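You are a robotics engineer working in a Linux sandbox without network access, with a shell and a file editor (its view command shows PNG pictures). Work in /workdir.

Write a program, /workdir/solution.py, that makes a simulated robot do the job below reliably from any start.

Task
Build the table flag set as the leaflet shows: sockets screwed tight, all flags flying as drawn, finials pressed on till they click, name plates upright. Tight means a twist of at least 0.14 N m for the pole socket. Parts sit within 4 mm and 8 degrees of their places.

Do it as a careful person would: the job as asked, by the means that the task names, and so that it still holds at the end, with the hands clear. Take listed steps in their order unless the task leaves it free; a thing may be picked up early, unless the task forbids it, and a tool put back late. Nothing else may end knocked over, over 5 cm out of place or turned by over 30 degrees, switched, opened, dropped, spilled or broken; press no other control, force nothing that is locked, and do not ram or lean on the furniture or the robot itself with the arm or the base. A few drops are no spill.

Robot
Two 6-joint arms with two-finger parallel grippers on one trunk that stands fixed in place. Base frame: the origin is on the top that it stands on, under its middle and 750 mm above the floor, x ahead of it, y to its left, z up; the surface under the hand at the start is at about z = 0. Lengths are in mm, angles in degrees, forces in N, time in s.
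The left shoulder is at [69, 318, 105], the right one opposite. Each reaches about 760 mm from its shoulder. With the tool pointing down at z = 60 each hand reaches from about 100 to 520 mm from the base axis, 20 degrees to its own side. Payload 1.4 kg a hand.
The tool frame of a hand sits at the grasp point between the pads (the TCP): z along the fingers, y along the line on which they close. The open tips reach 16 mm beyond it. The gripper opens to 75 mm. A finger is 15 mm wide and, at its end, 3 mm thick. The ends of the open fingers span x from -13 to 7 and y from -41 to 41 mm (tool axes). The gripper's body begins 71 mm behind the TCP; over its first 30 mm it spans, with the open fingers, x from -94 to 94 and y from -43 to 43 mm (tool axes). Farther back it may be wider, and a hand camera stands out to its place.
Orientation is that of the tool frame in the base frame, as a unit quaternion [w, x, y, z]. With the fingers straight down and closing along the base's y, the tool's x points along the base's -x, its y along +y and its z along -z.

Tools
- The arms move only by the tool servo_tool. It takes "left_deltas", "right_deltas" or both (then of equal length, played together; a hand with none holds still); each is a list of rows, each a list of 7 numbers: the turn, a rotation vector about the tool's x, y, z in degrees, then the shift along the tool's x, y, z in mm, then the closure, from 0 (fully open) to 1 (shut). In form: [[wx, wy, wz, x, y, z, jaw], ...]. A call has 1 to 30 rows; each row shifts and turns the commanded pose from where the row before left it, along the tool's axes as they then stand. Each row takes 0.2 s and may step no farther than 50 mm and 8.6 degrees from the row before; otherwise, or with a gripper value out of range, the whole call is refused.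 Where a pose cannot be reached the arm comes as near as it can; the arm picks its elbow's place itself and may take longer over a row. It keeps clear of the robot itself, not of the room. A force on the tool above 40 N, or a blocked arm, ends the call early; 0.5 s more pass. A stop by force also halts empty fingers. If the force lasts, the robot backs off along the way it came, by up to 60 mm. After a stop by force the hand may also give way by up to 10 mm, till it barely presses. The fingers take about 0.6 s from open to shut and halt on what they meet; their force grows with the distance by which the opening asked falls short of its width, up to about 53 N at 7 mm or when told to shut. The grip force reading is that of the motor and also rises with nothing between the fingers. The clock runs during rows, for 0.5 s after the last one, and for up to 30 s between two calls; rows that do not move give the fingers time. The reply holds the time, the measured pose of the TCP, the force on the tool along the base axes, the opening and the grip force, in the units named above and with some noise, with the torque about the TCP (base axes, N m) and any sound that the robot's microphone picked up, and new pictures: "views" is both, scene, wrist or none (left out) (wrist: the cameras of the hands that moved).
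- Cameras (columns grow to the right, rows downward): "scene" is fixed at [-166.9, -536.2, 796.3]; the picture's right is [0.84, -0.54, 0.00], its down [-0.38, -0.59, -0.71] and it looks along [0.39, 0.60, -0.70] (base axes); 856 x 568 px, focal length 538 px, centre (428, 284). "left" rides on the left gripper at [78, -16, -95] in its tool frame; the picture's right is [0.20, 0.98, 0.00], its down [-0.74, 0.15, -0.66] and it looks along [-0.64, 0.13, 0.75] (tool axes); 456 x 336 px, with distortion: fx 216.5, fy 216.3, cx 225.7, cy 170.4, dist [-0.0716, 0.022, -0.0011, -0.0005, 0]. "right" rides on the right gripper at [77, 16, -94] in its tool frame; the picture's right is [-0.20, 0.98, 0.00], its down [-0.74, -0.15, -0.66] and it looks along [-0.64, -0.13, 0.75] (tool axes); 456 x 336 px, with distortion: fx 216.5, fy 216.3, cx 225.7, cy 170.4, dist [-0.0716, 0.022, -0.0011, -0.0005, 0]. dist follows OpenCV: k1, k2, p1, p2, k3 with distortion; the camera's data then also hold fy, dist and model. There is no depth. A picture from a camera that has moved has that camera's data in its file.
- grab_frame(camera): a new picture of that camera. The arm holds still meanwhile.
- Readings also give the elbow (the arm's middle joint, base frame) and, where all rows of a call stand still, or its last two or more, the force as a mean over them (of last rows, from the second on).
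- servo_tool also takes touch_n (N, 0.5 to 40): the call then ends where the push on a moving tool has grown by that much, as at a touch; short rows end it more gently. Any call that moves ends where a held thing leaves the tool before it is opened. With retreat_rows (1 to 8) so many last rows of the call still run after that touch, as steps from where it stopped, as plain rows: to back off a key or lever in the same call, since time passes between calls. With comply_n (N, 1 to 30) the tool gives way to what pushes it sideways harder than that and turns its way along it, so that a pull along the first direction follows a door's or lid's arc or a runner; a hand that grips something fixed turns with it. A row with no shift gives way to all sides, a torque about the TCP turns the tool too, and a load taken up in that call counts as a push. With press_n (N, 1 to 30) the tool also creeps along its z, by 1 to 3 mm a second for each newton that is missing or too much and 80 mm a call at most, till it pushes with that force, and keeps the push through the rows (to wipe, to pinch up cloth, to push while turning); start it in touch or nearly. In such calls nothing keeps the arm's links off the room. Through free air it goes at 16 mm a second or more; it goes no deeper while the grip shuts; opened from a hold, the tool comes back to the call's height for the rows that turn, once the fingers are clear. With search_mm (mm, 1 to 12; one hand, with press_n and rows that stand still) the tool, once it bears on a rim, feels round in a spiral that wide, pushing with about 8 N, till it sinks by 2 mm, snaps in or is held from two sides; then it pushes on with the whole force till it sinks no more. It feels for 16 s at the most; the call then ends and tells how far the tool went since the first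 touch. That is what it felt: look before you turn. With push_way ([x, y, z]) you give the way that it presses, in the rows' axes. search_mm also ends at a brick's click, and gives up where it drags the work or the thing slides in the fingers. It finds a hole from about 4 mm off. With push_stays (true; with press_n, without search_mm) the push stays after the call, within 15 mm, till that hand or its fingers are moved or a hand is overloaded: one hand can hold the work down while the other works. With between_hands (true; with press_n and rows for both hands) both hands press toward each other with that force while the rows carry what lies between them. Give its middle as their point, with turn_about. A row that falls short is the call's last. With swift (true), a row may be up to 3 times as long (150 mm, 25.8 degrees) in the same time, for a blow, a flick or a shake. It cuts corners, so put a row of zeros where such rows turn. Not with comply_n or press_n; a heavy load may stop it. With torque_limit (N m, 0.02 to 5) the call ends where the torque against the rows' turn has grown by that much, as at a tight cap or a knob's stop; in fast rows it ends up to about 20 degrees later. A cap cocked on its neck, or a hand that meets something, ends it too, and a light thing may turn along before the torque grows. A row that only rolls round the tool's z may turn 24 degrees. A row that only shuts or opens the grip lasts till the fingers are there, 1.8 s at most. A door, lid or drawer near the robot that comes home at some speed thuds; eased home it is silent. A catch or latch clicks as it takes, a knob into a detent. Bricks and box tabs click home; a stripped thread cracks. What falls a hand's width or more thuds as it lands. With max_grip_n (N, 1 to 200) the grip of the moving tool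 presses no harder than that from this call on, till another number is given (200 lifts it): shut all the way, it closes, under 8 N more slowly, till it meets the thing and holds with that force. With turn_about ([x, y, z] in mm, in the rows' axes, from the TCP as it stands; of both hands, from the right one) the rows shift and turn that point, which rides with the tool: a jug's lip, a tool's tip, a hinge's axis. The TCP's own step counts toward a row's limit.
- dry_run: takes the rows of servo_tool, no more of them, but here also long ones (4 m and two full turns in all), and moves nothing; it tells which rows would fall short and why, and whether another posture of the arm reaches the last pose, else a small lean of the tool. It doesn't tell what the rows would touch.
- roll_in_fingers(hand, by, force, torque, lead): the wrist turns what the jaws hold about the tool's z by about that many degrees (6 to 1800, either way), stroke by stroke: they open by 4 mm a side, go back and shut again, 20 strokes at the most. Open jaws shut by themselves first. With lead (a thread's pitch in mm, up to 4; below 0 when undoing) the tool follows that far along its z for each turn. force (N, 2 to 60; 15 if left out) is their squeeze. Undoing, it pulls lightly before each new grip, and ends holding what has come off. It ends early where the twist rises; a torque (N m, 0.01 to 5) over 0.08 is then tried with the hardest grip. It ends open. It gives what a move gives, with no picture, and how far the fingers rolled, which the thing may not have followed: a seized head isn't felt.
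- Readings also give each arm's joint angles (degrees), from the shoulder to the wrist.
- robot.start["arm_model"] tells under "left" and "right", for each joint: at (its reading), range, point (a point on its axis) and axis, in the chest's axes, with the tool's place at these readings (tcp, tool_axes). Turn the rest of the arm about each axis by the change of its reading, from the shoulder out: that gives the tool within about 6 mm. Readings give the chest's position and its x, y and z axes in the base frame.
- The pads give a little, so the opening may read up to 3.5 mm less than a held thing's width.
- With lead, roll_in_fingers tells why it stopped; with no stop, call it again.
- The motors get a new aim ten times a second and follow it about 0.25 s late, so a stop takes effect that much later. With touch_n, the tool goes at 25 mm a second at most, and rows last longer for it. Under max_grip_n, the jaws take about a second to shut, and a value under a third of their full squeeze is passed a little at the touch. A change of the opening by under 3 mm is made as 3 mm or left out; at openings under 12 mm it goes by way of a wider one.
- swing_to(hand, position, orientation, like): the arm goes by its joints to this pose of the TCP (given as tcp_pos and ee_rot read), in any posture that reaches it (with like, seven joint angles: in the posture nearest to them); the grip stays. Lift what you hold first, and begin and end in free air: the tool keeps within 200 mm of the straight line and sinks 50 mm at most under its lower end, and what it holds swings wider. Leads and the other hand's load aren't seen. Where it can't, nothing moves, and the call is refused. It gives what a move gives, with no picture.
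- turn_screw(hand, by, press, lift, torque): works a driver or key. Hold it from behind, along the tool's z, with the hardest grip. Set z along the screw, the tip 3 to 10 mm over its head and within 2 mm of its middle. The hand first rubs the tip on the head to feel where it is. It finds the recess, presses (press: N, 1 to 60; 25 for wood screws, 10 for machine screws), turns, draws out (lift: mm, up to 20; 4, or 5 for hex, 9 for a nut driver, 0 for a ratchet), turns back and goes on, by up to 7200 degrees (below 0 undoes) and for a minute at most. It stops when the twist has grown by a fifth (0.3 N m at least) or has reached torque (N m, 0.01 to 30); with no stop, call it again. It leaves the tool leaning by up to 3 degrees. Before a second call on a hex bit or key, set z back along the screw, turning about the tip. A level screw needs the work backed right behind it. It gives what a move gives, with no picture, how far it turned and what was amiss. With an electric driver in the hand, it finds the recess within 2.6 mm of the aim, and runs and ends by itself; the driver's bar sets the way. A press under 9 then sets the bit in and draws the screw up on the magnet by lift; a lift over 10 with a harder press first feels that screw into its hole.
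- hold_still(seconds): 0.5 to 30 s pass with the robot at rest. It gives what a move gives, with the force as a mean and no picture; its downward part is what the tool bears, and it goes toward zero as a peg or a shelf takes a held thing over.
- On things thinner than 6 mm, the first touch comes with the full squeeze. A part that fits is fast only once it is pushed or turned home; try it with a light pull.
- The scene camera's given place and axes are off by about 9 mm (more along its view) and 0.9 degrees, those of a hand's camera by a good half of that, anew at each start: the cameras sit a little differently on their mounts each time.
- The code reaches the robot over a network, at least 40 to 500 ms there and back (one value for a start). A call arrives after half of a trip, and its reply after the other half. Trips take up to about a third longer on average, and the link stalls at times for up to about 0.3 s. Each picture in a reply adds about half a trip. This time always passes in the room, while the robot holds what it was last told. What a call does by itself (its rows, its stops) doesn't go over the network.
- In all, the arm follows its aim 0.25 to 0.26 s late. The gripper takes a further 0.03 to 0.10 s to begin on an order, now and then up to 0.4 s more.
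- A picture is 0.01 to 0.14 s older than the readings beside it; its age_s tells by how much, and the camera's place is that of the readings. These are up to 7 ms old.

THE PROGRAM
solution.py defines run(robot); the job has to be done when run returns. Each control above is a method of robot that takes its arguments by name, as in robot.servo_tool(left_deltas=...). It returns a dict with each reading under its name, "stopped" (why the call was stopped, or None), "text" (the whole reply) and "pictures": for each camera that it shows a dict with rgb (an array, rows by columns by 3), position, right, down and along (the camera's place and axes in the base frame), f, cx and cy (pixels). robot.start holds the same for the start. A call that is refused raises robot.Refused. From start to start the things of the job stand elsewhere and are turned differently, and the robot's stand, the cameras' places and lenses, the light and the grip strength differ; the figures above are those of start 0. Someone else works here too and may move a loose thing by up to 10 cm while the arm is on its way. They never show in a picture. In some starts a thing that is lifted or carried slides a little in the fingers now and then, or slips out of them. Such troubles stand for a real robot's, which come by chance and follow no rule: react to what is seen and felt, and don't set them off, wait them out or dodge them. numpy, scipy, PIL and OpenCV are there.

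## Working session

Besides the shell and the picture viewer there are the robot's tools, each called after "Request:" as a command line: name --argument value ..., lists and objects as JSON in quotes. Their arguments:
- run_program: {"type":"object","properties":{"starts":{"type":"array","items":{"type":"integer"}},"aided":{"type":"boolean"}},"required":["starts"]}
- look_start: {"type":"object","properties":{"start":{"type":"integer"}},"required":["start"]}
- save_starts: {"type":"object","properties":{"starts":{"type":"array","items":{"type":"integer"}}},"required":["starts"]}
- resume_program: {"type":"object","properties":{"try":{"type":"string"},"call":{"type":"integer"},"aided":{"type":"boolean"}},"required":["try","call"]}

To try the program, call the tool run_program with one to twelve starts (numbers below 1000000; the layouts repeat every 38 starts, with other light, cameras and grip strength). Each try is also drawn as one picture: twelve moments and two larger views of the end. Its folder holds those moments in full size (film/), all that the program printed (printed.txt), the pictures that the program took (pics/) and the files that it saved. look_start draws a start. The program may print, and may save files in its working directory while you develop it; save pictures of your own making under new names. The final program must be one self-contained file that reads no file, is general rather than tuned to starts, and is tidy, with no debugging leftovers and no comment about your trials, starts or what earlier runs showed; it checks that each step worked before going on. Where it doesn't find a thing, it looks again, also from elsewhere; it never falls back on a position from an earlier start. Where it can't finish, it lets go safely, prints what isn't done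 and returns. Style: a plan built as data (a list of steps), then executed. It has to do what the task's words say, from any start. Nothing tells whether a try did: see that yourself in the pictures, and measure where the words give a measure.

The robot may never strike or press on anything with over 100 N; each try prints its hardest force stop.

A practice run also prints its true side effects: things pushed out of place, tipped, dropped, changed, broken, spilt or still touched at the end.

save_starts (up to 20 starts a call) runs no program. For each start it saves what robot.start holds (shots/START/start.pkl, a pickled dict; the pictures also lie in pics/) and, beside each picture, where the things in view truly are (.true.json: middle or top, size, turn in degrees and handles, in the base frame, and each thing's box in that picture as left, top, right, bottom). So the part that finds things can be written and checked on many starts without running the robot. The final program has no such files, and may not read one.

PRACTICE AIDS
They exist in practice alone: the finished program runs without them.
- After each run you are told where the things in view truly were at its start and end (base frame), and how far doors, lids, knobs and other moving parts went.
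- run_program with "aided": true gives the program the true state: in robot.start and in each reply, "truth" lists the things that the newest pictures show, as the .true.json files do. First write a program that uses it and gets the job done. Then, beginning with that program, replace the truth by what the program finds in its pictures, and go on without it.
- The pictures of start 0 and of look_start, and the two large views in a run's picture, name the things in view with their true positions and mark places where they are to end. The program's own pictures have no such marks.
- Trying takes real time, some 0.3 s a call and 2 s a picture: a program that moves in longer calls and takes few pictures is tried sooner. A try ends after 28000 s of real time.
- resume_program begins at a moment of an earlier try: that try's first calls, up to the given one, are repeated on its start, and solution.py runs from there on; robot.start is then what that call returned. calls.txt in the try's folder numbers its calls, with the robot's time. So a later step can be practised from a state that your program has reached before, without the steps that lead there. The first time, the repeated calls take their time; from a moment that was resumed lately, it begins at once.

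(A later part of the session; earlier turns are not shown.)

```bash
cd /workdir && cat src/a_geometry.py src/b_shapes.py
```

```text
import copy
import itertools
from dataclasses import dataclass

import cv2
import numpy as np
from scipy import sparse
from scipy.sparse import csgraph
from scipy.spatial import ConvexHull
from scipy.spatial.transform import Rotation

cv2.setNumThreads(1)
X, Y, Z = 0, 1, 2
UP = np.array([0.0, 0.0, 1.0])


class Trouble(Exception):
    """An attempt went wrong in a way that a fresh look and another attempt may mend."""


# ---------------------------------------------------------------- poses
# Poses are 4 x 4 matrices, in mm and degrees; these helpers also take stacks of them.

def pose(rotation=np.eye(3), position=(0, 0, 0)):
    rotation, position = np.asarray(rotation, float), np.asarray(position, float)
    out = np.zeros(np.broadcast_shapes(rotation.shape[:-2], position.shape[:-1]) + (4, 4))
    out[..., :3, :3], out[..., :3, 3], out[..., 3, 3] = rotation, position, 1
    return out


def shift(x=0.0, y=0.0, z=0.0):
    return pose(position=np.stack(np.broadcast_arrays(x, y, z), -1))


def turn(axis, degrees):
    angle = np.radians(degrees)
    i, j = (axis + 1) % 3, (axis + 2) % 3
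    out = np.zeros(np.shape(angle) + (4, 4))
    out[..., i, i] = out[..., j, j] = np.cos(angle)
    out[..., j, i], out[..., i, j] = np.sin(angle), -np.sin(angle)
    out[..., axis, axis] = out[..., 3, 3] = 1
    return out


def twist(vector):
    """The pose made of a shift and a rotation vector."""
    vector = np.asarray(vector, float)
    turns = Rotation.from_rotvec(vector[..., 3:].reshape(-1, 3), degrees=True).as_matrix()
    return pose(turns.reshape(vector.shape[:-1] + (3, 3)), vector[..., :3])


def untwist(T):
    return np.concatenate([T[..., :3, 3], Rotation.from_matrix(T[..., :3, :3]).as_rotvec(degrees=True)], -1)


def inverse(T):
    back = np.swapaxes(T[..., :3, :3], -1, -2)
    return pose(back, -(back @ T[..., :3, 3:])[..., 0])


def carry(T, points):
    """Points of a pose's own frame, in the frame that the pose is given in."""
    return np.asarray(points, float) @ np.swapaxes(T[..., :3, :3], -1, -2) + T[..., None, :3, 3]


def nudge(T, vector):
    """The pose shifted along the outer axes and turned about them, round its own origin."""
    step = twist(vector)
    return pose(step[..., :3, :3] @ T[..., :3, :3], T[..., :3, 3] + step[..., :3, 3])


def offset(T, origin):
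    """The nudge that leads from origin to T."""
    return untwist(pose(T[..., :3, :3] @ np.swapaxes(origin[..., :3, :3], -1, -2), T[..., :3, 3] - origin[..., :3, 3]))


def length(vector):
    return np.linalg.norm(vector, axis=-1)


def unit(vector):
    return vector / np.maximum(length(vector), 1e-9)[..., None]


def wrap(degrees):
    return (degrees + 180) % 360 - 180


def heading(T, axis=X):
    return np.degrees(np.arctan2(T[..., 1, axis], T[..., 0, axis]))


def lean(T):
    """The angle between a pose's z and the vertical."""
    return np.degrees(np.arccos(np.clip(T[..., 2, 2], -1, 1)))


def grid(*axes):
    """Every combination of the given values, as one flat array per axis."""
    return [a.ravel() for a in np.meshgrid(*axes, indexing="ij")]


# ---------------------------------------------------------------- kinematics

SIDES = {"left": 1, "right": -1}
UPPER_ARM, FOREARM, ELBOW_STEP, WRIST = 264.0, 245.0, 60.0, 74.0
JOINT_AXES = (Z, Y, Y, Y, X, Z)
JOINT_STEPS = (shift(z=105), shift(x=20), shift(z=UPPER_ARM), shift(-ELBOW_STEP, 0, FOREARM), shift(z=WRIST), shift())
TOOL = shift(44, 0, 166.3)
JOINT_LOW = np.array([-148, -88, 2, -88, -82, -118.0])
JOINT_HIGH = np.array([148, 118, 175, 88, 82, 118.0])


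def links(root, q, tool=TOOL):
    """The frames of the six links and of the tool, for joint angles q."""
    q, frames, T = np.asarray(q, float), [], root
    for k in range(6):
        T = T @ JOINT_STEPS[k] @ turn(JOINT_AXES[k], q[..., k])
        frames.append(T)
    return np.stack(frames + [T @ tool], -3)


def solve_joints(root, goal, tool=TOOL):
    """The joint angles that give a tool pose, elbow up; NaN where it is too far."""
    T = inverse(root @ JOINT_STEPS[0]) @ goal @ inverse(tool)
    swing = np.arctan2(T[..., 1, 3], T[..., 0, 3])
    T = turn(Z, -np.degrees(swing)) @ T
    pitch = (np.arctan2(T[..., 0, 2], T[..., 2, 2]) + 1) % (2 * np.pi) - 1
    out = T[..., 0, 3] - JOINT_STEPS[1][0, 3] - WRIST * np.sin(pitch)
    up = T[..., 2, 3] - WRIST * np.cos(pitch)
    a, b = UPPER_ARM, np.hypot(FOREARM, ELBOW_STEP)
    cosine = (out ** 2 + up ** 2 - a ** 2 - b ** 2) / (2 * a * b)
    bend = np.arccos(np.where(np.abs(cosine) < 0.985, cosine, np.nan))
    shoulder = np.arctan2(out, up) - np.arctan2(b * np.sin(bend), a + b * np.cos(bend))
    elbow = bend + np.arctan2(ELBOW_STEP, FOREARM)
    return np.degrees(np.stack([swing, shoulder, elbow, pitch - shoulder - elbow,
                                -np.arcsin(np.clip(T[..., 1, 2], -1, 1)), np.arctan2(T[..., 1, 0], T[..., 1, 1])], -1))


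def joint_torques(frames, points, force):
    """The torques (N m) that a force at a point puts on the six joints."""
    axes = np.stack([frames[..., k, :3, axis] for k, axis in enumerate(JOINT_AXES)], -2)
    return (np.cross(points[..., None, :] - frames[..., :6, :3, 3], force) * axes).sum(-1) / 1000


def weight_torques(q):
    frames = links(np.eye(4), q)
    masses = ((1, 1.3, (0, 0, 132)), (2, 0.95, (-30, 0, 122)), (3, 0.46, (0, 0, 37)), (4, 0.35, (0, 0, 0)), (5, 0.75, (5, 0, 65)))
    return sum(joint_torques(frames, carry(frames[..., link, :, :], [middle])[..., 0, :], -9.81 * mass * UP) * (np.arange(6) <= link)
               for link, mass, middle in masses)


# ---------------------------------------------------------------- shapes

class Solid:
    """A convex piece of a thing, with the colour that the cameras should see on it."""

    def __init__(self, corners, colour=None):
        self.corners, self.colour = np.asarray(corners, float), colour
        planes = ConvexHull(self.corners).equations
        self.planes = planes[np.unique(planes.round(3), axis=0, return_index=True)[1]]
        self.low, self.high = self.corners.min(0), self.corners.max(0)
        self.middle = (self.low + self.high) / 2
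        self.radius = length(self.corners - self.middle).max()

    def distance(self, points):
        """The distance of points from the piece, a little short near its edges; below 0 inside."""
        return (points @ self.planes[:, :3].T + self.planes[:, 3]).max(-1)

    def entry(self, eye, rays):
        """How far along each ray the piece begins; infinite where the ray misses it."""
        rate = rays @ self.planes[:, :3].T
        reach = -(self.planes[:, :3] @ eye + self.planes[:, 3]) / np.where(np.abs(rate) < 1e-9, 1e-9, rate)
        first, last = np.where(rate < 0, reach, 0).max(-1), np.where(rate < 0, np.inf, reach).min(-1)
        return np.where(first < last, first, np.inf)

    def skin(self, count):
        """Points spread over the piece's surface, and their outward normals, each as long as the area it stands for."""
        hull, order = ConvexHull(self.corners), np.arange(count)
        a, b, c = self.corners[hull.simplices].transpose(1, 0, 2)
        areas = np.cumsum(length(np.cross(b - a, c - a))) / 2
        face = np.searchsorted(areas, (order + 0.5) / count * areas[-1])
        out, across = np.sqrt(order * 0.7549 % 1)[:, None], (order * 0.5698 % 1)[:, None]
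        points = a[face] + out * (b[face] - a[face] + across * (c[face] - b[face]))
        return points, hull.equations[face, :3] * areas[-1] / count

    def balls(self):
        """Spheres (x, y, z, radius) that fill the piece's box."""
        half = (self.high - self.low) / 2
        radius = half.min()
        spans = [np.linspace(-h + radius, h - radius, int(np.ceil(2 * (h - radius) / max(1.5 * radius, 9) - 0.2)) + 1) for h in half]
        centres = np.column_stack(grid(*spans)) + self.middle
        return np.column_stack([centres, np.full(len(centres), radius)])


def box(xs, ys, zs, colour=None):
    return Solid(np.column_stack(grid(xs, ys, zs)), colour)


def lathe(profile, colour=None, at=(0, 0)):
    """A round piece from (height, radius) pairs."""
    angles = np.radians(np.arange(0, 360, 20))
    return Solid([(at[0] + 1.01 * r * np.cos(a), at[1] + 1.01 * r * np.sin(a), z) for z, r in profile for a in angles], colour)


def rim(height, radius):
    return lathe([(height - 0.03, radius), (height + 0.03, radius)], "rim")


class Kind:
    """A sort of thing: its pieces, the colours that give it away, the ways it may rest, as (roll, pitch), and its inner edges."""

    def __init__(self, name, solids, colours=(), rests=((0, 0),), rims=()):
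        self.name, self.solids, self.colours, self.drawn = name, solids, colours, solids + list(rims)
        self.corners = np.concatenate([solid.corners for solid in solids])
        self.balls = np.concatenate([solid.balls() for solid in solids])
        self.middle, self.size = (self.corners.min(0) + self.corners.max(0)) / 2, np.ptp(self.corners, axis=0)
        self.rests = np.array([turn(X, roll) @ turn(Y, pitch) @ shift(*-self.middle) for roll, pitch in rests])
        self.rests[:, 2, 3] -= carry(self.rests, self.corners)[..., 2].min(1)
        self.skin = {colour: np.zeros((0, 6)) for colour in colours}
        for solid in solids:
            if solid.colour in colours:
                points, normals = solid.skin(int(np.clip(solid.radius ** 2 / 25, 60, 900)))
                bare = np.all([other.distance(points + 0.05 * unit(normals)) > 0 for other in solids], 0)
                self.skin[solid.colour] = np.concatenate([self.skin[solid.colour], np.hstack([points, normals])[bare]])
        self.area = sum(length(skin[:, 3:]).sum() for skin in self.skin.values()) / 4


@dataclass(eq=False)
class Thing:
    kind: Kind
    pose: np.ndarray
    score: float = 0.0

    def pieces(self):
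        return [(solid, self.pose) for solid in self.kind.solids]

    def bounds(self):
        corners = carry(self.pose, self.kind.corners)
        return corners.min(0), corners.max(0)

    def at(self, *point):
        return carry(self.pose, [point])[0]

    def middle(self):
        return self.at(*self.kind.middle)

    def distance(self, points):
        local = carry(inverse(self.pose), points)
        return np.min([solid.distance(local) for solid in self.kind.solids], 0)


def obstacle(name, solids, at=np.eye(4)):
    return Thing(Kind(name, solids), at)


# ---------------------------------------------------------------- the robot's own shape

OPENING, TIP = 75.0, 15.7
# A finger's cross-sections in tool axes: z, front x, back x, thickness.
FINGER = np.array([(TIP, 5.8, -5.6, 2.7), (-11.5, 6, -28.5, 7.4), (-38, 6, -47, 18.5), (-50, 6, -90, 23), (-62, 6, -92, 23)])
FINGER_PIECES = {side: [Solid([(x, side * y, z) for z, front, back, thick in FINGER[k:k + 2] for x in (front, back) for y in (0, thick)], "grip")
                        for k in range(4)] for side in (1, -1)}
PALM = box((-94, 13), (-45, 45), (-105, -52))


def finger_balls():
    balls = []
    for z, count in ((14.3, 4), (10, 4), (5, 4), (0, 4), (-6, 5), (-13, 5), (-21, 4), (-30, 4), (-40, 4), (-54, 6)):
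        front, back, thick = (np.interp(-z, -FINGER[:, 0], FINGER[:, k]) for k in (1, 2, 3))
        balls += [(x, thick / 2, z, thick / 2) for x in np.linspace(front - thick / 2, back + thick / 2, count)]
    return np.array(balls)


FINGER_BALLS = finger_balls()
FINGER_HULL = np.array([(-5, 0, 0, 22), (-25, 0, -35, 38)])
HAND_BALLS = np.array([(x, y, -73, 14) for x in (-82, -56, -30, -4) for y in (-31, -10, 10, 31)]
                      + [(-83, y, -100, 14) for y in (-25, 0, 25)] + [(-44, 0, z, 32) for z in (-100, -130, -165)]
                      + [(x, 0, -122 + (x + 15) / 8, 13) for x in (-5, 15, 35, 55, 70)])
LINK_BALLS = (np.array([(0, 0, -75, 50), (5, 0, -35, 46), (20, 0, 0, 48)]),
              np.array([(0, 0, z, 38) for z in (50, 95, 140, 185, 225)] + [(0, 0, 264, 48)]),
              np.array([(-35, 0, 35, 42)] + [(-60, 0, z, 33) for z in (75, 115, 155, 195)] + [(-60, 0, 245, 38)]),
              np.array([(0, 0, 74, 34), (-58, 0, 74, 40), (-45, 0, 35, 30)]))


def moved_balls(T, balls):
    centres = carry(T, balls[:, :3])
    return np.concatenate([centres, np.broadcast_to(balls[:, 3:], centres.shape[:-1] + (1,))], -1)


def gripper_balls(side, width):
    fingers = FINGER_BALLS + (0, width / 2, 0, 0)
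    return np.concatenate([fingers, fingers * (1, -1, 1, 1), HAND_BALLS, [(88, -18 * side, -107, 24)]])


def gripper_pieces(tool, width):
    return [(PALM, tool)] + [(piece, tool @ shift(y=side * width / 2)) for side in (1, -1) for piece in FINGER_PIECES[side]]
```

```bash
cd /workdir && cat src/f_arm.py src/g_planning.py
```

```text
# ---------------------------------------------------------------- the arms

STIFFNESS = np.radians([80, 80, 80, 10, 10, 10])  # N m per degree
FRICTION = np.array([0.3, 0.55, 0.45, 0.5, 0.5, 0.4])  # degrees that a joint trails its aim
SHAKE = np.array([0.35, 0.65, -0.45, -0.5, -0.55, 0.45])
ROW_MM, ROW_DEGREES = 48.0, 8.3


def eased(count):
    """Shares of a way, from its first step to its end, that begin and end gently."""
    steps = np.minimum(1, np.minimum(np.arange(count) + 0.8, np.arange(count)[::-1] * 0.8 + 0.3) / 2.2)
    return np.cumsum(steps) / steps.sum()


class Arm:
    """One arm. It is told true poses; it turns them into what the motors must read, and leads their friction."""

    def __init__(self, robot, name):
        self.robot, self.name, self.side = robot, name, SIDES[name]
        self.stated_root = shift(60, 300 * self.side)
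        self.build = Build(self.side, np.eye(4))
        self.gains = np.ones(3)
        self.held, self.grips, self.grasp, self.taken = None, None, None, None
        self.opening = OPENING
        self.way = np.zeros(6)
        self.leads = np.array([-FRICTION, FRICTION])
        self.take_readings(robot.start)
        self.aim, self.aim_known = self.read.copy(), False

    def take_readings(self, reply):
        self.reply = reply
        angles, mirror = reply[f"{self.name}_joint angles"], -self.side
        read = np.array([mirror * angles[0], angles[1], angles[3], angles[4], mirror * (angles[5] - 90), mirror * angles[6]])
        frames = links(self.stated_root, read)
        rates = np.radians(1000 * np.array([joint_torques(frames, frames[6, :3, 3], way) for way in np.eye(3)]))
        miss = reply[f"{self.name}_tcp_pos"] - frames[6, :3, 3]
        self.read = read + rates.T @ np.linalg.solve(rates @ rates.T + 12 * np.eye(3), miss)
        if self.held is not None:
            self.held.pose = self.tool @ inverse(self.grasp)
        self.width, self.force = reply[f"{self.name}_gripper_width"], np.array(reply[f"{self.name}_wrist_force"])

    @property
    def joints(self):
        return self.build.true_joints(self.read, self.way)

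    @property
    def tool(self):
        return self.frames(self.joints)[6]

    def frames(self, q):
        return links(self.build.root, q, self.build.tool)

    def solve(self, tool):
        return solve_joints(self.build.root, tool, self.build.tool)

    def leeway(self, q):
        """Degrees left to the nearest joint limit; far below 0 where there is no posture."""
        read = q - self.build.zero
        return np.nan_to_num(np.minimum(read - JOINT_LOW, JOINT_HIGH - read).min(-1), nan=-99)

    def rows(self, aims):
        """Servo rows that take the commanded pose through these joint aims."""
        rows, jaw = [], float(np.clip(1 - self.opening / OPENING, 0, 1))
        for aim in np.clip(aims, JOINT_LOW + 0.3, JOINT_HIGH - 0.3):
            for count in itertools.count(1):
                tools = links(self.stated_root, np.linspace(self.aim, aim, count + 1))[:, 6]
                steps = untwist(inverse(tools[:-1]) @ tools[1:])
                if length(steps[:, :3]).max() < ROW_MM and length(steps[:, 3:]).max() < ROW_DEGREES:
                    break
            rows += [[*map(float, step[3:]), *map(float, step[:3]), jaw] for step in steps]
            self.aim = aim
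        return rows

    def servo(self, aims, **options):
        rows = self.rows(aims)
        for first in range(0, len(rows), 30):
            self.take_readings(self.robot.servo_tool(**{f"{self.name}_deltas": rows[first:first + 30]}, **options))
            if self.reply["stopped"]:
                self.lose_aim()
                raise Trouble(f"the {self.name} arm was stopped: {self.reply['stopped']}")

    def lose_aim(self):
        self.aim, self.aim_known = self.read + self.leads.mean(0), False

    def renew_aim(self):
        """Sets the commanded pose afresh, so that it is known again. Only for use in free air."""
        aim = np.clip(self.read, JOINT_LOW + 1, JOINT_HIGH - 1)
        tool, mirror = links(self.stated_root, aim)[6], -self.side
        like = [mirror * aim[0], aim[1], 0, aim[2], aim[3], mirror * aim[4] + 90, mirror * aim[5]]
        self.take_readings(self.robot.swing_to(hand=self.name, position=tool[:3, 3].tolist(), like=[float(a) for a in like],
                                               orientation=np.roll(Rotation.from_matrix(tool[:3, :3]).as_quat(), 1).tolist()))
        self.aim, self.aim_known = aim, True

    def follow(self, path, free=True, extra=0.0):
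        """Moves through true joint angles, a row for each. In free air the arm learns how far its joints trail."""
        last, before, way, aims = self.joints, self.read, self.way, []
        going = np.zeros(6, bool)
        for q in path:
            stepping = np.abs(q - last) > 0.035
            way, last, going = np.where(stepping, np.sign(q - last), way), np.where(stepping, q, last), going | stepping
            aims.append(np.where(going, self.build.read_joints(q, way) + np.where(way > 0, self.leads[1], self.leads[0]), self.aim))
        self.servo(np.array(aims) + extra)
        moved = np.abs(self.read - before) > 0.1
        self.way = np.where(going & (moved | (len(path) > 3)), way, self.way)
        if free:
            surprise = np.where(going & moved, self.aim - self.read - np.where(way > 0, self.leads[1], self.leads[0]), 0)
            if np.abs(surprise).max() > 3:
                self.lose_aim()
            else:
                self.leads = self.leads + surprise * np.where([way < 0, way > 0], 0.7, 0.5)

    def travel(self, stops):
        """Moves in straight lines of the joints through the given postures."""
        path, last = [], self.joints
        for stop in stops:
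            tools = self.frames(np.linspace(last, stop, 8))[:, 6]
            steps = untwist(inverse(tools[:-1]) @ tools[1:])
            rows = max(7 * length(steps[:, :3]).max() / 44, 7 * length(steps[:, 3:]).max() / 7.6, np.abs(stop - last).max() / 7)
            path += list(last + (stop - last) * eased(int(rows) + 4)[:, None])
            last = stop
        self.follow(path)

    def line(self, start, goal, shares):
        path = self.solve(nudge(start, offset(goal, start) * np.asarray(shares)[:, None]))
        if self.leeway(path).min() < -1.5:
            raise Trouble(f"the {self.name} arm can't reach that far")
        return path

    def glide(self, goal, step=10.0, free=True):
        """Moves the tool in a straight line, by at most step mm a row."""
        way = offset(goal, self.tool)
        count = int(max(length(way[:3]), 2.5 * length(way[3:])) / step + 2.5)
        self.follow(self.line(self.tool, goal, eased(count)), free)

    def miss(self, goal):
        """How far the tool is from a pose, counting a turn as it shows 40 mm from the fingers."""
        way = offset(goal, self.tool)
        return float(np.hypot(length(way[:3]), np.radians(length(way[3:])) * 40))

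    def settle(self, goal, within=0.8, tries=3):
        """Brings the tool to a pose in free air, shaking the joints loose from their friction."""
        wanted, lead = self.build.read_joints(self.line(self.tool, goal, [1])[0], 0), self.leads.mean(0)
        for _ in range(tries):
            if self.miss(goal) < within:
                break
            self.servo(wanted + lead + np.outer((1.5, -1.1, 0.7, -0.3, 0), SHAKE))
            self.way, lead = np.zeros(6), lead + 0.8 * (wanted - self.read)
            self.leads = self.leads + 0.6 * (lead - self.leads.mean(0))

    def aims_for(self, tools):
        """Joint aims for tool poses, with no lead on the friction."""
        postures = self.solve(tools)
        if self.leeway(postures).min() < -1.5:
            raise Trouble(f"the {self.name} arm can't reach that far")
        return self.build.read_joints(postures, 0) + self.leads.mean(0)

    def push_offset(self, point, force):
        """What to add to the joint aims for the hand to push with a force at a point."""
        return joint_torques(self.frames(self.joints), point, force) / STIFFNESS

    def creep(self, goal, within=0.8, tries=2, free=True):
        """Mends what is left of a miss without shaking."""
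        for _ in range(tries):
            if self.miss(goal) > within:
                self.follow(self.line(self.tool, goal, [1, 1]), free)

    def set_opening(self, opening, **options):
        self.opening = opening
        self.servo([self.aim] * 2, **options)

    def look(self):
        """A new picture from this hand, at rest."""
        self.servo([self.aim], views="wrist")
        pictures = self.reply.get("pictures") or {}
        if self.name not in pictures:
            pictures = self.robot.grab_frame(camera=self.name)["pictures"]
        view = View(pictures[self.name])
        view.side, view.read, view.way, view.width = self.side, self.read, self.way, self.width
        return self.place_view(view)

    def place_view(self, view):
        tool = self.frames(self.build.true_joints(view.read, view.way))[6]
        view.place(tool, tool @ self.build.camera, self.gains)
        return view

    def body(self, q):
        """The balls of the arm's links, without the gripper."""
        frames = self.frames(q)
        return np.concatenate([moved_balls(frames[..., k, :, :], balls) for k, balls in enumerate(LINK_BALLS)], -2)

    def hand(self, width, load=True):
        """The balls of the gripper and of what it holds, in tool axes."""
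        balls = gripper_balls(self.side, width)
        if load and self.held is not None:
            balls = np.concatenate([balls, moved_balls(inverse(self.grasp), self.held.kind.balls)])
        return balls


# ---------------------------------------------------------------- keeping clear

FAR = 30.0  # clearances beyond this all count the same
TRAVEL_MARGIN = 14.0
JOINT_WEIGHTS = np.array([1.3, 1.3, 1.1, 1, 1, 0.9])


def gap_to_things(balls, things):
    """For each set of balls (..., n, 4), the least gap to the table and the things."""
    flat = balls.reshape(-1, 4)
    gaps = np.minimum(flat[:, 2] - flat[:, 3], FAR)
    lows, highs = (flat[:, :3] - flat[:, 3:] - FAR).T.copy(), (flat[:, :3] + flat[:, 3:] + FAR).T.copy()
    low_all, high_all = lows.min(1), highs.max(1)
    for thing in things:
        low, high = thing.bounds()
        if (low < high_all).all() and (high > low_all).all():
            near = np.flatnonzero(np.all([(lows[k] < high[k]) & (highs[k] > low[k]) for k in range(3)], 0))
            if len(near):
                gaps[near] = np.minimum(gaps[near], thing.distance(flat[near, :3]) - flat[near, 3])
    return gaps.reshape(balls.shape[:-1]).min(-1)


def gap_between(some, others):
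    apart = length(some[..., :, None, :3] - others[..., None, :, :3]) - some[..., :, None, 3] - others[..., None, :, 3]
    return apart.min((-1, -2))


class Space:
    """The room that one arm has: things stand in it, and the other arm keeps still in the given posture."""

    def __init__(self, arm, things, other, other_joints, hand):
        self.arm, self.things, self.hand = arm, things, hand
        rough = other.hand(other.width)[2 * len(FINGER_BALLS) - 1:]
        self.other = np.concatenate([other.body(other_joints), moved_balls(other.frames(other_joints)[6], np.concatenate([rough, FINGER_HULL]))])

    def clearance(self, q):
        q = np.atleast_2d(q)
        if len(q) > 400:
            return np.concatenate([self.clearance(part) for part in np.array_split(q, len(q) // 300 + 1)])
        tool, body = self.arm.frames(q)[:, 6], self.arm.body(q)
        hand = moved_balls(tool, self.hand)
        gaps = gap_to_things(np.concatenate([hand, body[:, 4:]], 1), self.things)
        rough = np.concatenate([hand[:, 2 * len(FINGER_BALLS)::2], hand[:, 2 * len(FINGER_BALLS) + len(HAND_BALLS)][:, None],
                                moved_balls(tool, FINGER_HULL)], 1)
        gaps = np.minimum(gaps, gap_between(rough, body[:, :12]) - 4)
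        return np.minimum(gaps, gap_between(np.concatenate([rough, body[:, 6:]], 1), self.other) - 10)

    def route(self, start, goal):
        """Postures through which the arm gets from start to goal in straight lines of its joints, or None."""
        ends = np.array([start, goal])
        end_tools, end_gaps = self.arm.frames(ends)[:, 6], self.clearance(ends)

        def slack(q):
            tools = self.arm.frames(q)[:, 6]
            away = length(tools[:, None, :3, 3] - end_tools[:, :3, 3]) + 50 * length(tools[:, None, :3, Z] - end_tools[:, :3, Z])
            return self.clearance(q) - np.minimum(TRAVEL_MARGIN, (end_gaps - 1.5 + 0.12 * away).min(1))

        def open_way(a, b):
            return slack(np.linspace(a, b, int(np.abs(a - b).max() / 1.6) + 3)).min() >= 0

        if open_way(start, goal):
            return [goal]
        rng = np.random.default_rng(0)
        for count in (60, 220):
            rises = [nudge(tool, np.r_[back * -tool[:3, Z] + up * UP, 0, 0, 0]) for tool in end_tools
                     for back, up in ((0, 35), (0, 80), (0, 140), (40, 0), (90, 0), (40, 60), (90, 120))]
            share = rng.choice([0, 1, 0.5, 0.25, 0.75], (count, 1))
            strewn = start + share * (goal - start) + rng.normal(size=(count, 6)) * rng.choice([6, 14, 28], (count, 1)) - (0, 12, 0, 6, 0, 0)
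            stops = np.concatenate([np.nan_to_num(self.arm.solve(np.array(rises)), nan=999), strewn])
            stops = stops[length(stops) < 900]
            stops = np.clip(stops, JOINT_LOW + self.arm.build.zero + 3, JOINT_HIGH + self.arm.build.zero - 3)
            stops = np.concatenate([ends, stops[slack(stops) >= 1]])
            costs, checked = length((stops[:, None] - stops) * JOINT_WEIGHTS) + 25, set()
            costs[0, 1] = costs[1, 0] = 0
            for _ in range(count):
                previous = csgraph.dijkstra(costs, indices=0, return_predecessors=True)[1]
                if previous[1] < 0:
                    break
                chain = [1]
                while chain[-1]:
                    chain.append(previous[chain[-1]])
                for a, b in zip(chain, chain[1:]):
                    if (a, b) not in checked and not open_way(stops[a], stops[b]):
                        costs[a, b] = costs[b, a] = 0
                        break
                    checked.add((a, b))
                else:
                    return list(stops[chain[-2::-1]])
        return None
```

```bash
cd /workdir && cat src/h_parts.py src/h_search.py src/i_cell.py
```

```text
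# ---------------------------------------------------------------- the set's parts
# A part's frame sits at the middle of its foot, z up. The base's x runs to the right as the leaflet shows it.

BASE_TOP, STUD_TOP, SLOT_TOP, BOARD_TOP, HOLDER_TOP = 18.0, 31.0, 28.0, 8.0, 34.0
STUDS = ((-135, 18), (-30, 18), (75, 18))
SLOTS = ((-95, -30), (110, -30))
HOLDERS = ((-60, 70), (0, 70), (60, 70))
RACKS = ((0, -90), (0, -55))
BASE = Kind("base", [box((-164.4, 164.4), (-44.4, 44.4), (0.8, BASE_TOP), "mahogany")]
            + [lathe([(BASE_TOP, 2.7), (STUD_TOP, 2.7)], "steel", at) for at in STUDS]
            + [box((x - 48.4, x + 48.4), (y - 6.7, y + 6.7), (BASE_TOP, SLOT_TOP), "brass") for x, y in SLOTS], ("mahogany", "brass"))
SLAB = box((-99.4, 99.4), (-109.6, 109.6), (0, BOARD_TOP), "wood")
BOARD = Kind("board", [SLAB], ("wood",))
POLE_BOARD = Kind("pole board", [SLAB] + [lathe([(BOARD_TOP, 10), (HOLDER_TOP, 10)], None, at) for at in HOLDERS], ("wood",))
FLAG_BOARD = Kind("flag board", [SLAB] + [lathe([(BOARD_TOP, 4), (33, 4)], None, (x, 83)) for x in (-60, 0, 60)]
                  + [box((x - 50, x + 50), (y - 7, y + 7), (BOARD_TOP, 18)) for x, y in RACKS], ("wood",))
SOCKET = Kind("socket", [lathe([(0, 13.5), (14, 13.5)], "brass"), lathe([(14, 8.65), (38, 8.65)], "brass")],
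              ("brass",), ((0, 0), (0, 101), (0, 180)), [rim(38.05, 8.6), rim(38.15, 4.2), rim(-0.05, 13.4), rim(-0.15, 3), rim(14.05, 13.4)])
FINIAL = Kind("finial", [lathe([(0, 7.15), (9, 7.2), (12, 7.75), (15, 7.6), (18, 6.2), (27.5, 0.3)], "brass")],
              ("brass",), ((0, 0), (0, 86), (0, 106)), [rim(-0.05, 7.1), rim(-0.15, 4.3)])
POLE = Kind("pole", [lathe([(0, 3.85), (157, 3.85), (158, 3.1)], "steel"), lathe([(78.6, 6.4), (82.8, 6.4)], "steel")])


def flag(name, bands, emblem=None):
    """A flag from its bands as (bottom, top, colour) and its emblem as (x, z, half width, half height, colour)."""
    solids = [lathe([(0, 7.3), (60, 7.3)], "pale")] + [box((7, 90.8), (-0.6, 0.6), band[:2], band[2]) for band in bands]
    if emblem:
        x, z, wide, high, colour = emblem
        solids.append(Solid([(x + wide * np.cos(a), y, z + high * np.sin(a)) for a in np.radians(range(0, 360, 30)) for y in (-0.7, 0.7)], colour))
    return Kind(name, solids, tuple(dict.fromkeys(solid.colour for solid in solids[1:] + solids[:1])), ((0, 0), (90, 0), (-90, 0)))


FLAGS = (flag("Chinese flag", [(2, 58, "red")], (21, 44.5, 5, 5, "brass")),
         flag("office flag", [(10.5, 58, "blue"), (6.5, 10.5, "brass"), (2, 6.5, "blue")], (48.5, 36, 17, 14, "pale")),
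         flag("German flag", [(20.7, 39.3, "red"), (2, 20.7, "brass"), (39.3, 58, "black")]))
PLATES = (Kind("China plate", [box((-44.7, 44.7), (-1.9, 1.9), (0, 34.2), "brass")], ("brass",)),
          Kind("Germany plate", [box((-44.7, 44.7), (-1.9, 1.9), (0, 34.2), "steel")]))

HEAP = Solid([(15 + long * np.cos(a), wide * np.sin(a), z) for z, long, wide in ((45, 135, 100), (95, 120, 90), (150, 60, 50))
              for a in np.radians(range(0, 360, 30))])
TRAY = Kind("laundry tray", [box((-145.5, 145.5), (-109.5, 109.5), (0, 61), "grey"), HEAP])
LEAFLET = Kind("leaflet", [box((-230, 230), (0, 325), (-25, 3))])


# ---------------------------------------------------------------- finding things

SHOWY = (BASE, SOCKET, FINIAL, TRAY, *FLAGS, *PLATES)


def best_views(views, point, radius, count):
    """Views that show much of a ball round a point, from near and from different sides."""
    ball = point + radius * np.array([(0, 0, 0), (1, 0, 0), (-1, 0, 0), (0, 1, 0), (0, -1, 0), (0, 0, 0.3)])
    ways = np.array([view.camera[:3, 3] - point for view in views])
    worth, chosen = np.array([view.shows(ball) for view in views]) / (length(ways) + radius), []
    least = 0.2 * worth.max()
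    while len(chosen) < count and worth.max() > least:
        chosen.append(worth.argmax())
        worth *= 1 - 0.4 * ramp(unit(ways) @ unit(ways[chosen[-1]]), 0.9, 1)
        worth[chosen[-1]] = 0
    return [views[k] for k in chosen]


def colour_spots(views, colour, height, width, low, high):
    """The places at that height, best first, where the views agree on a patch of the colour up to that wide."""
    step = max(2.5, width / 12)
    points = np.dstack(np.broadcast_arrays(*np.meshgrid(np.arange(low[0], high[0], step), np.arange(low[1], high[1], step)), float(height)))
    total, voters = 0, 1e-3
    for view in views:
        weight = (200 / (length(points - view.camera[:3, 3]) + 50)) ** 3
        votes, say = view.votes(colour, view.pixels(points))
        total, voters = total + weight * votes, voters + weight * say
    share = cv2.GaussianBlur(np.float32(ramp(total / voters, -0.6, 0.8) * (voters > 0.03)), (0, 0), width / step / 3.5)
    patch = cv2.morphologyEx(share, cv2.MORPH_TOPHAT, np.ones((int(3 * width / step) | 1,) * 2, np.uint8))
    peaks = (patch >= cv2.dilate(patch, np.ones((int(width / step) | 1,) * 2, np.uint8))) & (patch > 0.04)
    return points[peaks][np.argsort(-patch[peaks])]


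def agreement(kind, poses, views, stride=1):
    """For each pose, how well the views show the kind's colours where its surface would be; about 1 at best."""
    total, weights = 0, 1e-9
    for view in views:
        to_camera, votes, voters, whole = inverse(view.camera) @ poses, 0, 0, 1e-9
        for colour, skin in kind.skin.items():
            local, normals = carry(to_camera, skin[::stride, :3]), skin[::stride, 3:] @ np.swapaxes(to_camera[:, :3, :3], 1, 2)
            facing = np.maximum(-np.einsum("nij,nij->ni", normals, local), 0) / length(local) * stride / kind.area
            vote, say = view.votes(colour, to_pixels(local))
            votes, voters, whole = votes + (facing * vote).sum(1), voters + (facing * say).sum(1), whole + facing.sum(1)
        weight = 200 / length(view.camera[:3, 3] - poses[:, :3, 3].mean(0))
        total = total + weight * np.maximum(votes, -0.3 * voters)
        weights = weights + weight * (0.2 * whole + 0.8 * voters) * (0.8 + 0.2 / whole)
    return total / weights


def rough_poses(kind, spot, views):
    """A few resting poses near a spot that go best with the colours in the views, and the best one's agreement."""
    reach = kind.size.max()
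    steps = np.linspace(-0.35, 0.35, 3 if reach < 50 else 6) * min(reach, 120)
    x, y, z, yaw, rest = grid(steps, steps, (0, BOARD_TOP)[:1 + (reach < 150)], np.arange(0, 360, 20 if reach < 50 else 12), range(len(kind.rests)))
    poses = shift(spot[0] + x, spot[1] + y, z) @ turn(Z, yaw) @ kind.rests[rest]
    hopeful = np.argsort(-agreement(kind, poses, views[:4], stride=4 if reach < 50 else 12))[:400]
    poses, groups = poses[hopeful], (rest * 4 + yaw // 90)[hopeful]
    scores = agreement(kind, poses, views, stride=2)
    order = np.argsort(-scores)
    return scores.max(), poses[order[np.sort(np.unique(groups[order], return_index=True)[1])[:6]]]


def match_colours(kind, poses, views):
    """The best three of the poses, each moved about till it goes best with the colours in the views."""
    reach, tilts, rng = kind.size.max(), 0.6 * (len(kind.rests) > 1), np.random.default_rng(0)
    spread = np.r_[np.array([1, 1, max(tilts, 0.15)]) * min(reach / 7, 12), np.array([tilts, tilts, 1]) * min(12, 900 / reach)]
    poses = poses @ shift(*kind.middle)
    for count, scale in zip(np.linspace(6, 3, 12).astype(int), np.geomspace(1, 0.08, 12)):
        poses = poses[:count]
        moves = rng.normal(size=(len(poses), 30, 6)) * (rng.random((len(poses), 30, 6)) < 0.5) * spread * scale
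        moves[:, 0] = 0
        tried = nudge(poses[:, None], moves)
        tried[..., 2, 3] -= np.minimum(carry(tried, kind.corners - kind.middle)[..., 2].min(-1) + 3, 0)
        scores = agreement(kind, tried.reshape(-1, 4, 4) @ shift(*-kind.middle), views, 1 + (scale > 0.3)).reshape(len(poses), -1)
        poses = tried[np.arange(len(poses)), scores.argmax(1)][np.argsort(-scores.max(1))]
    return poses @ shift(*-kind.middle)


def fit_thing(kind, start, views, others, slack=None, reaches=(7, 4, 3, 2)):
    """The thing with its outline fitted to the views, scored from 0 to about 1 by edges and colours."""
    slack = (5, 5, 5) + (min(15, 800 / kind.size.max()),) * 3 if slack is None else slack
    near = [other for other in others if other.distance(carry(start, [kind.middle]))[0] < 200 and other.kind is not LEAFLET]
    fit = fit_outline(kind.drawn, start, views, slack, [piece for other in near for piece in other.pieces()], reaches, pivot=kind.middle)
    colours = agreement(kind, fit.pose[None], views)[0] if kind.colours else fit.support
    return Thing(kind, fit.pose, float(np.sqrt(fit.support * max(colours, 0.01)) * ramp(fit.count, 0, 30)))


def right_way_round(thing, views, others):
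    """The best of the poses in which a thing with much the same outline could be lying."""
    if thing.kind in FLAGS:
        flips = [shift(49, 0, 30) @ turn(axis, 180) @ shift(-49, 0, -30) for axis in (X, Y, Z)]
    elif thing.kind in (BASE, BOARD):
        flips = [turn(Z, 180 if thing.kind is BASE else 90)]
    else:
        flips = [shift(*thing.kind.middle) @ turn(X, 180) @ shift(*-thing.kind.middle)]
    return max([thing] + [fit_thing(thing.kind, thing.pose @ flip, views, others) for flip in flips], key=lambda other: other.score)


def search(kind, views, low, high, others, count=1):
    """Things of a kind that the views show between two corners of the table, the likeliest first; the others are known."""
    reach = kind.size.max()
    views = [view.without([other for other in others if other.kind in SHOWY]) for view in views]
    heights, seeds, found = carry(kind.rests, [kind.middle])[:, 0, 2] + BOARD_TOP / 2, [], []
    for height in (heights.min(), heights.max()) if np.ptp(heights) > 10 else (heights.mean(),):
        for colour in kind.colours[:1 + (kind is FLAGS[2])]:
            for spot in colour_spots(views, colour, height, 0.6 * reach, low, high)[:2 * count + 2]:
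                near = best_views(views, spot, 0.3 * reach, 6 if reach < 50 else 9)
                if near:
                    seeds.append((*rough_poses(kind, spot, near), near))
    for score, poses, near in sorted(seeds, key=lambda seed: -seed[0])[:2 * count + 1]:
        if score > 0 and all(thing.score < 0.6 or thing.distance(carry(poses[0], [kind.middle]))[0] > 4 for thing in found):
            best = max((fit_thing(kind, start, near, others) for start in match_colours(kind, poses, near)), key=lambda thing: thing.score)
            found.append(right_way_round(best, near, others))
    found.sort(key=lambda thing: -thing.score)
    return [thing for k, thing in enumerate(found) if all(length(thing.middle() - better.middle()) > 0.4 * reach for better in found[:k])][:count]


def find_tray(views):
    """The tray of laundry, if there is one: its heap shows by its colour, its walls by their edges."""
    for spot in colour_spots(views, "brass", 95, 170, (60, -900), (800, 900))[:1]:
        near, heap = best_views(views, spot, 100, 9), [(HEAP, shift(spot[0] - 10, spot[1] + 15))]
        fits = [fit_outline(TRAY.solids[:1], shift(spot[0] + x, spot[1] + y), near, (20, 20, 2, 0.3, 0.3, 5), heap, (12, 8, 5, 3, 2))
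                for x, y in zip(*grid((-15, 5, 25), (0, 20, 40)))]
        yield Thing(TRAY, max(fits, key=lambda fit: fit.support).pose)


def find_leaflet(points):
    """The leaflet, as the steep plane that holds most of the matched points beyond the work."""
    points = points[(points[:, 2] > 15) & (points[:, 2] < 400) & (points[:, 0] > 330) & (points[:, 0] < 800) & (np.abs(points[:, 1]) < 650)]
    if len(points) < 30:
        return
    a, b, c = points[np.random.default_rng(0).integers(len(points), size=(3, 3000))]
    normals = unit(np.cross(b - a, c - a))
    on = (np.abs(points @ normals.T - (normals * a).sum(1)) < 4) & (np.abs(normals[:, 2]) < 0.7) & (length(normals) > 0.5)
    points = points[on[:, on.sum(0).argmax()]]
    middle = points.mean(0)
    front = np.linalg.svd(points - middle, full_matrices=False)[2][2]
    front *= -np.sign(front[0])
    across = unit(np.cross(UP, front))
    up = np.cross(front, across)
    along = (points - middle) @ across
    along = along[np.abs(along - np.median(along)) < 300]
    yield Thing(LEAFLET, pose(np.column_stack([across, up, front]), middle + across * np.percentile(along, (2, 98)).mean() - up * middle[2] / up[2]))


def bare_table(views):
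    """Points of the table within easy reach where the views show nothing but its top."""
    points = np.dstack(np.broadcast_arrays(*np.meshgrid(np.arange(130, 440, 10), np.arange(-480, 480, 10)), 0.0))
    votes, voters = np.sum([view.votes("pale", view.pixels(points)) for view in views], 0)
    bare = cv2.erode(np.uint8(votes > -0.3 * voters), np.ones((5, 5), np.uint8))
    return points[::2, ::2][bare[::2, ::2] > 0]


def levelling(flat_things):
    """The change of frame that puts the feet of these things on z = 0."""
    feet = np.concatenate([carry(thing.pose, np.column_stack(grid((-1, 1), (-1, 1), [0])) * thing.kind.size * 0.4) for thing in flat_things])
    slope_x, slope_y, height = np.linalg.lstsq(np.column_stack([feet[:, :2], np.ones(len(feet))]), feet[:, 2], rcond=None)[0]
    return twist((0, 0, -height, -np.degrees(slope_y), np.degrees(slope_x), 0))


# ---------------------------------------------------------------- the work cell

# Joint angles of the left arm; the right arm takes them mirrored.
PARKED = (30, -25, 85, 70, 0, 0)
SURVEY = ((42, -41, 109, 82, 9, 39), (63, -22, 107, 71, -5, 91), (2, -12, 104, 81, -37, 80), (-57, -21, 107, 74, -23, 103),
          (-35, 22, 62, 62, 15, 35), (-35, -25, 105, 75, 0, -15), (-66, 34, 34, 76, -41, -102), (-50, 1, 121, -13, -29, -101),
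          (-62, -3, 92, 60, -6, -100), (-56, -33, 105, 79, -2, -93), (0, -35, 105, 80, 0, 0), (5, 5, 80, 66, -8, -30),
          (9, -11, 102, 80, 34, -104), (70, -16, 111, 72, 46, -97))
MAST = obstacle("mast", [Solid([(x + dx, y, z) for x, z in ((0, 0), (0, 80), (-330, 620)) for dx in (-45, 45) for y in (-45, 45)])])
FEET = [obstacle("arm foot", [box((-40, 40), (-102, 102), (0, 20))], shift(60, 300 * side)) for side in SIDES.values()]
UNSEEN = obstacle("room not yet seen", [box((215, 600), (130, 900), (0, 185)), box((140, 600), (-900, 900), (0, 120)),
                                     Solid([(x, y, z) for y in (-500, 600) for x, z in ((455, 0), (540, 330), (800, 0), (800, 330))])])


def mirrored(posture, side):
    return np.array(posture, float) * (side, 1, 1, 1, side, side)


class Cell:
    """Both arms and what is known to stand around them."""

    def __init__(self, robot):
        self.robot = robot
        self.arms = [Arm(robot, name) for name in SIDES]
        self.things = [MAST, *FEET, UNSEEN]
        self.busy, self.views, self.bare = None, [], None
        self.rng = np.random.default_rng(1)

    def other(self, arm):
        return self.arms[1 - self.arms.index(arm)]

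    def space(self, arm, hand=None, skip=()):
        """The arm's room once the other arm is parked, unless that one is busy where it is."""
        other = self.other(arm)
        things = [thing for thing in self.things if thing not in skip and thing is not arm.held and thing is not other.held]
        posture = other.joints if other is self.busy else mirrored(PARKED, other.side)
        return Space(arm, things, other, posture, arm.hand(max(arm.width, arm.opening)) if hand is None else hand)

    def holder(self, thing):
        return next((arm for arm in self.arms if arm.held is thing), None)

    def all(self, *kinds):
        return [thing for thing in self.things if thing.kind in kinds]

    def others(self, *but):
        return [thing for thing in self.things if thing not in but and thing is not UNSEEN]

    def park(self, arm):
        posture = mirrored(PARKED, arm.side)
        if np.abs(arm.joints - posture).max() > 7:
            other, space = self.other(arm), self.space(arm)
            self.take_route(arm, Space(arm, space.things, other, other.joints, space.hand), posture)

    def go(self, arm, posture, opening=None):
        """Takes an arm to a posture through free air; the fingers go to the opening on the way."""
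        if self.other(arm) is not self.busy:
            self.park(self.other(arm))
        space = self.space(arm, None if opening is None else arm.hand(max(opening, arm.width)))
        self.take_route(arm, space, posture, opening)

    def take_route(self, arm, space, posture, opening=None):
        stops = space.route(arm.joints, posture)
        if stops is None:
            raise Trouble(f"the {arm.name} arm finds no free way")
        if not arm.aim_known and space.clearance(arm.joints)[0] > 8:
            arm.renew_aim()
        arm.opening = arm.opening if opening is None else opening
        arm.travel(stops)
        if not arm.aim_known and space.clearance(arm.joints)[0] > 8:
            arm.renew_aim()
            arm.travel([posture])

    def rise(self, arm):
        """Takes an arm straight up out of whatever stands round it, before anything has been seen."""
        start = arm.tool
        outward = np.cross(unit((start[:3, 3] - arm.build.root[:3, 3]) * (1, 1, 0)), UP)
        tools = np.array([nudge(start, np.r_[(z - start[2, 3]) * UP, outward * np.interp(z, (start[2, 3], 145, 250), (0, 3, 36))])
                          for z in np.linspace(start[2, 3], 250, 9)[1:]])
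        path = arm.solve(tools)
        arm.opening = OPENING
        arm.follow(path[np.isfinite(path).all(1)], free=False)
        arm.renew_aim()

    def calibrate(self):
        """Looks round with both hands, finds how the arms truly stand, and gives the points of the room that were matched."""
        for arm in self.arms:
            self.rise(arm)
        views = []
        for arm in self.arms:
            own = []
            for posture in SURVEY:
                self.go(arm, mirrored(posture, arm.side))
                own.append(arm.look())
            arm.build = Build(arm.side, find_mount(arm.side, own))
            for view in own:
                arm.place_view(view)
            views += own
        builds, points, miss = fit_builds([arm.build for arm in self.arms], views)
        print(f"arms calibrated on {len(points)} points, {miss:.2f} pixels off")
        for arm, build in zip(self.arms, builds):
            arm.build = build
            arm.gains = table_gains([arm.place_view(view) for view in views if view.side == arm.side])
        self.views = views
        self.change_frame(np.eye(4))
        return points

    def change_frame(self, change, things=()):
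        for arm in self.arms:
            arm.build.root = change @ arm.build.root
            for view in self.views:
                if view.side == arm.side:
                    arm.place_view(view)
        for thing in things:
            thing.pose = change @ thing.pose

    def sight_lines(self, eyes, point, skip=()):
        """Which of the eyes have a free line of sight to the point."""
        free = np.ones(len(eyes), bool)
        for thing in self.things:
            if thing not in skip and thing is not UNSEEN:
                back = inverse(thing.pose)
                start = carry(back, [point])[0]
                for solid in thing.kind.solids:
                    if solid.distance(start) > 1:
                        free &= solid.entry(start, carry(back, eyes) - start) > 1
        return free

    def look_at(self, point, distance, arms=None, skip=(), apart_from=(), elevation=55):
        """A picture of a point from about that distance, from another side than the given views."""
        choices = []
        for arm in arms or [a for a in self.arms if a is not self.busy]:
            count = 1500
            swing = np.degrees(np.arctan2(*(point - arm.build.root[:3, 3])[1::-1]))
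            pitch, tip, roll, out, across, farther = self.rng.uniform((95, -65, -110, -75, -25, 0.85), (205, 65, 110, -35, 25, 1.5), (count, 6)).T
            tools = turn(Z, swing) @ turn(Y, pitch) @ turn(X, tip) @ turn(Z, roll)
            eye = arm.build.camera[:3, 3]
            ways = unit(np.column_stack([out, across * 0.6, np.full(count, 45.0)]) + (45, 0, 0) - eye)
            rays = np.einsum("nij,nj->ni", tools[:, :3, :3], ways)
            eyes = point - rays * distance * farther[:, None]
            tools[:, :3, 3] = eyes - tools[:, :3, :3] @ eye
            postures = arm.solve(tools)
            costs = (np.abs(postures - arm.joints).max(1) / 60 + 3 * np.abs(farther - 1)
                     + np.abs(np.degrees(np.arcsin(-rays[:, 2])) - elevation) / 25)
            for view in apart_from:
                costs += 4 * ramp(rays @ unit(point - view.camera[:3, 3]), 0.6, 1)
            good = np.flatnonzero((arm.leeway(postures) > 3) & self.sight_lines(eyes, point, skip))
            good = good[np.argsort(costs[good])][:250]
            if len(good):
                good = good[self.space(arm).clearance(postures[good]) > TRAVEL_MARGIN]
            choices += [(costs[k], arm, postures[k]) for k in good[:2]]
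        for _, arm, posture in sorted(choices, key=lambda choice: choice[0]):
            try:
                self.go(arm, posture)
                return arm.look()
            except Trouble as trouble:
                print(trouble)
        raise Trouble("no camera gets to see the place")


def table_gains(views):
    """The factors that make the table top neutral grey in one camera's pictures."""
    spots = np.column_stack(grid(np.arange(110, 450, 12), np.arange(-600, 600, 12), [0]))
    colours = np.concatenate([sample(view.rgb, pixels[None])[0] for view in views
                              for pixels in [to_pixels(carry(inverse(view.camera), spots))]]).astype(float)
    colours = colours[(colours.min(1) > 70) & (colours[:, 2] > 0.78 * colours[:, 0])]
    return 150 / np.median(colours, 0)
```

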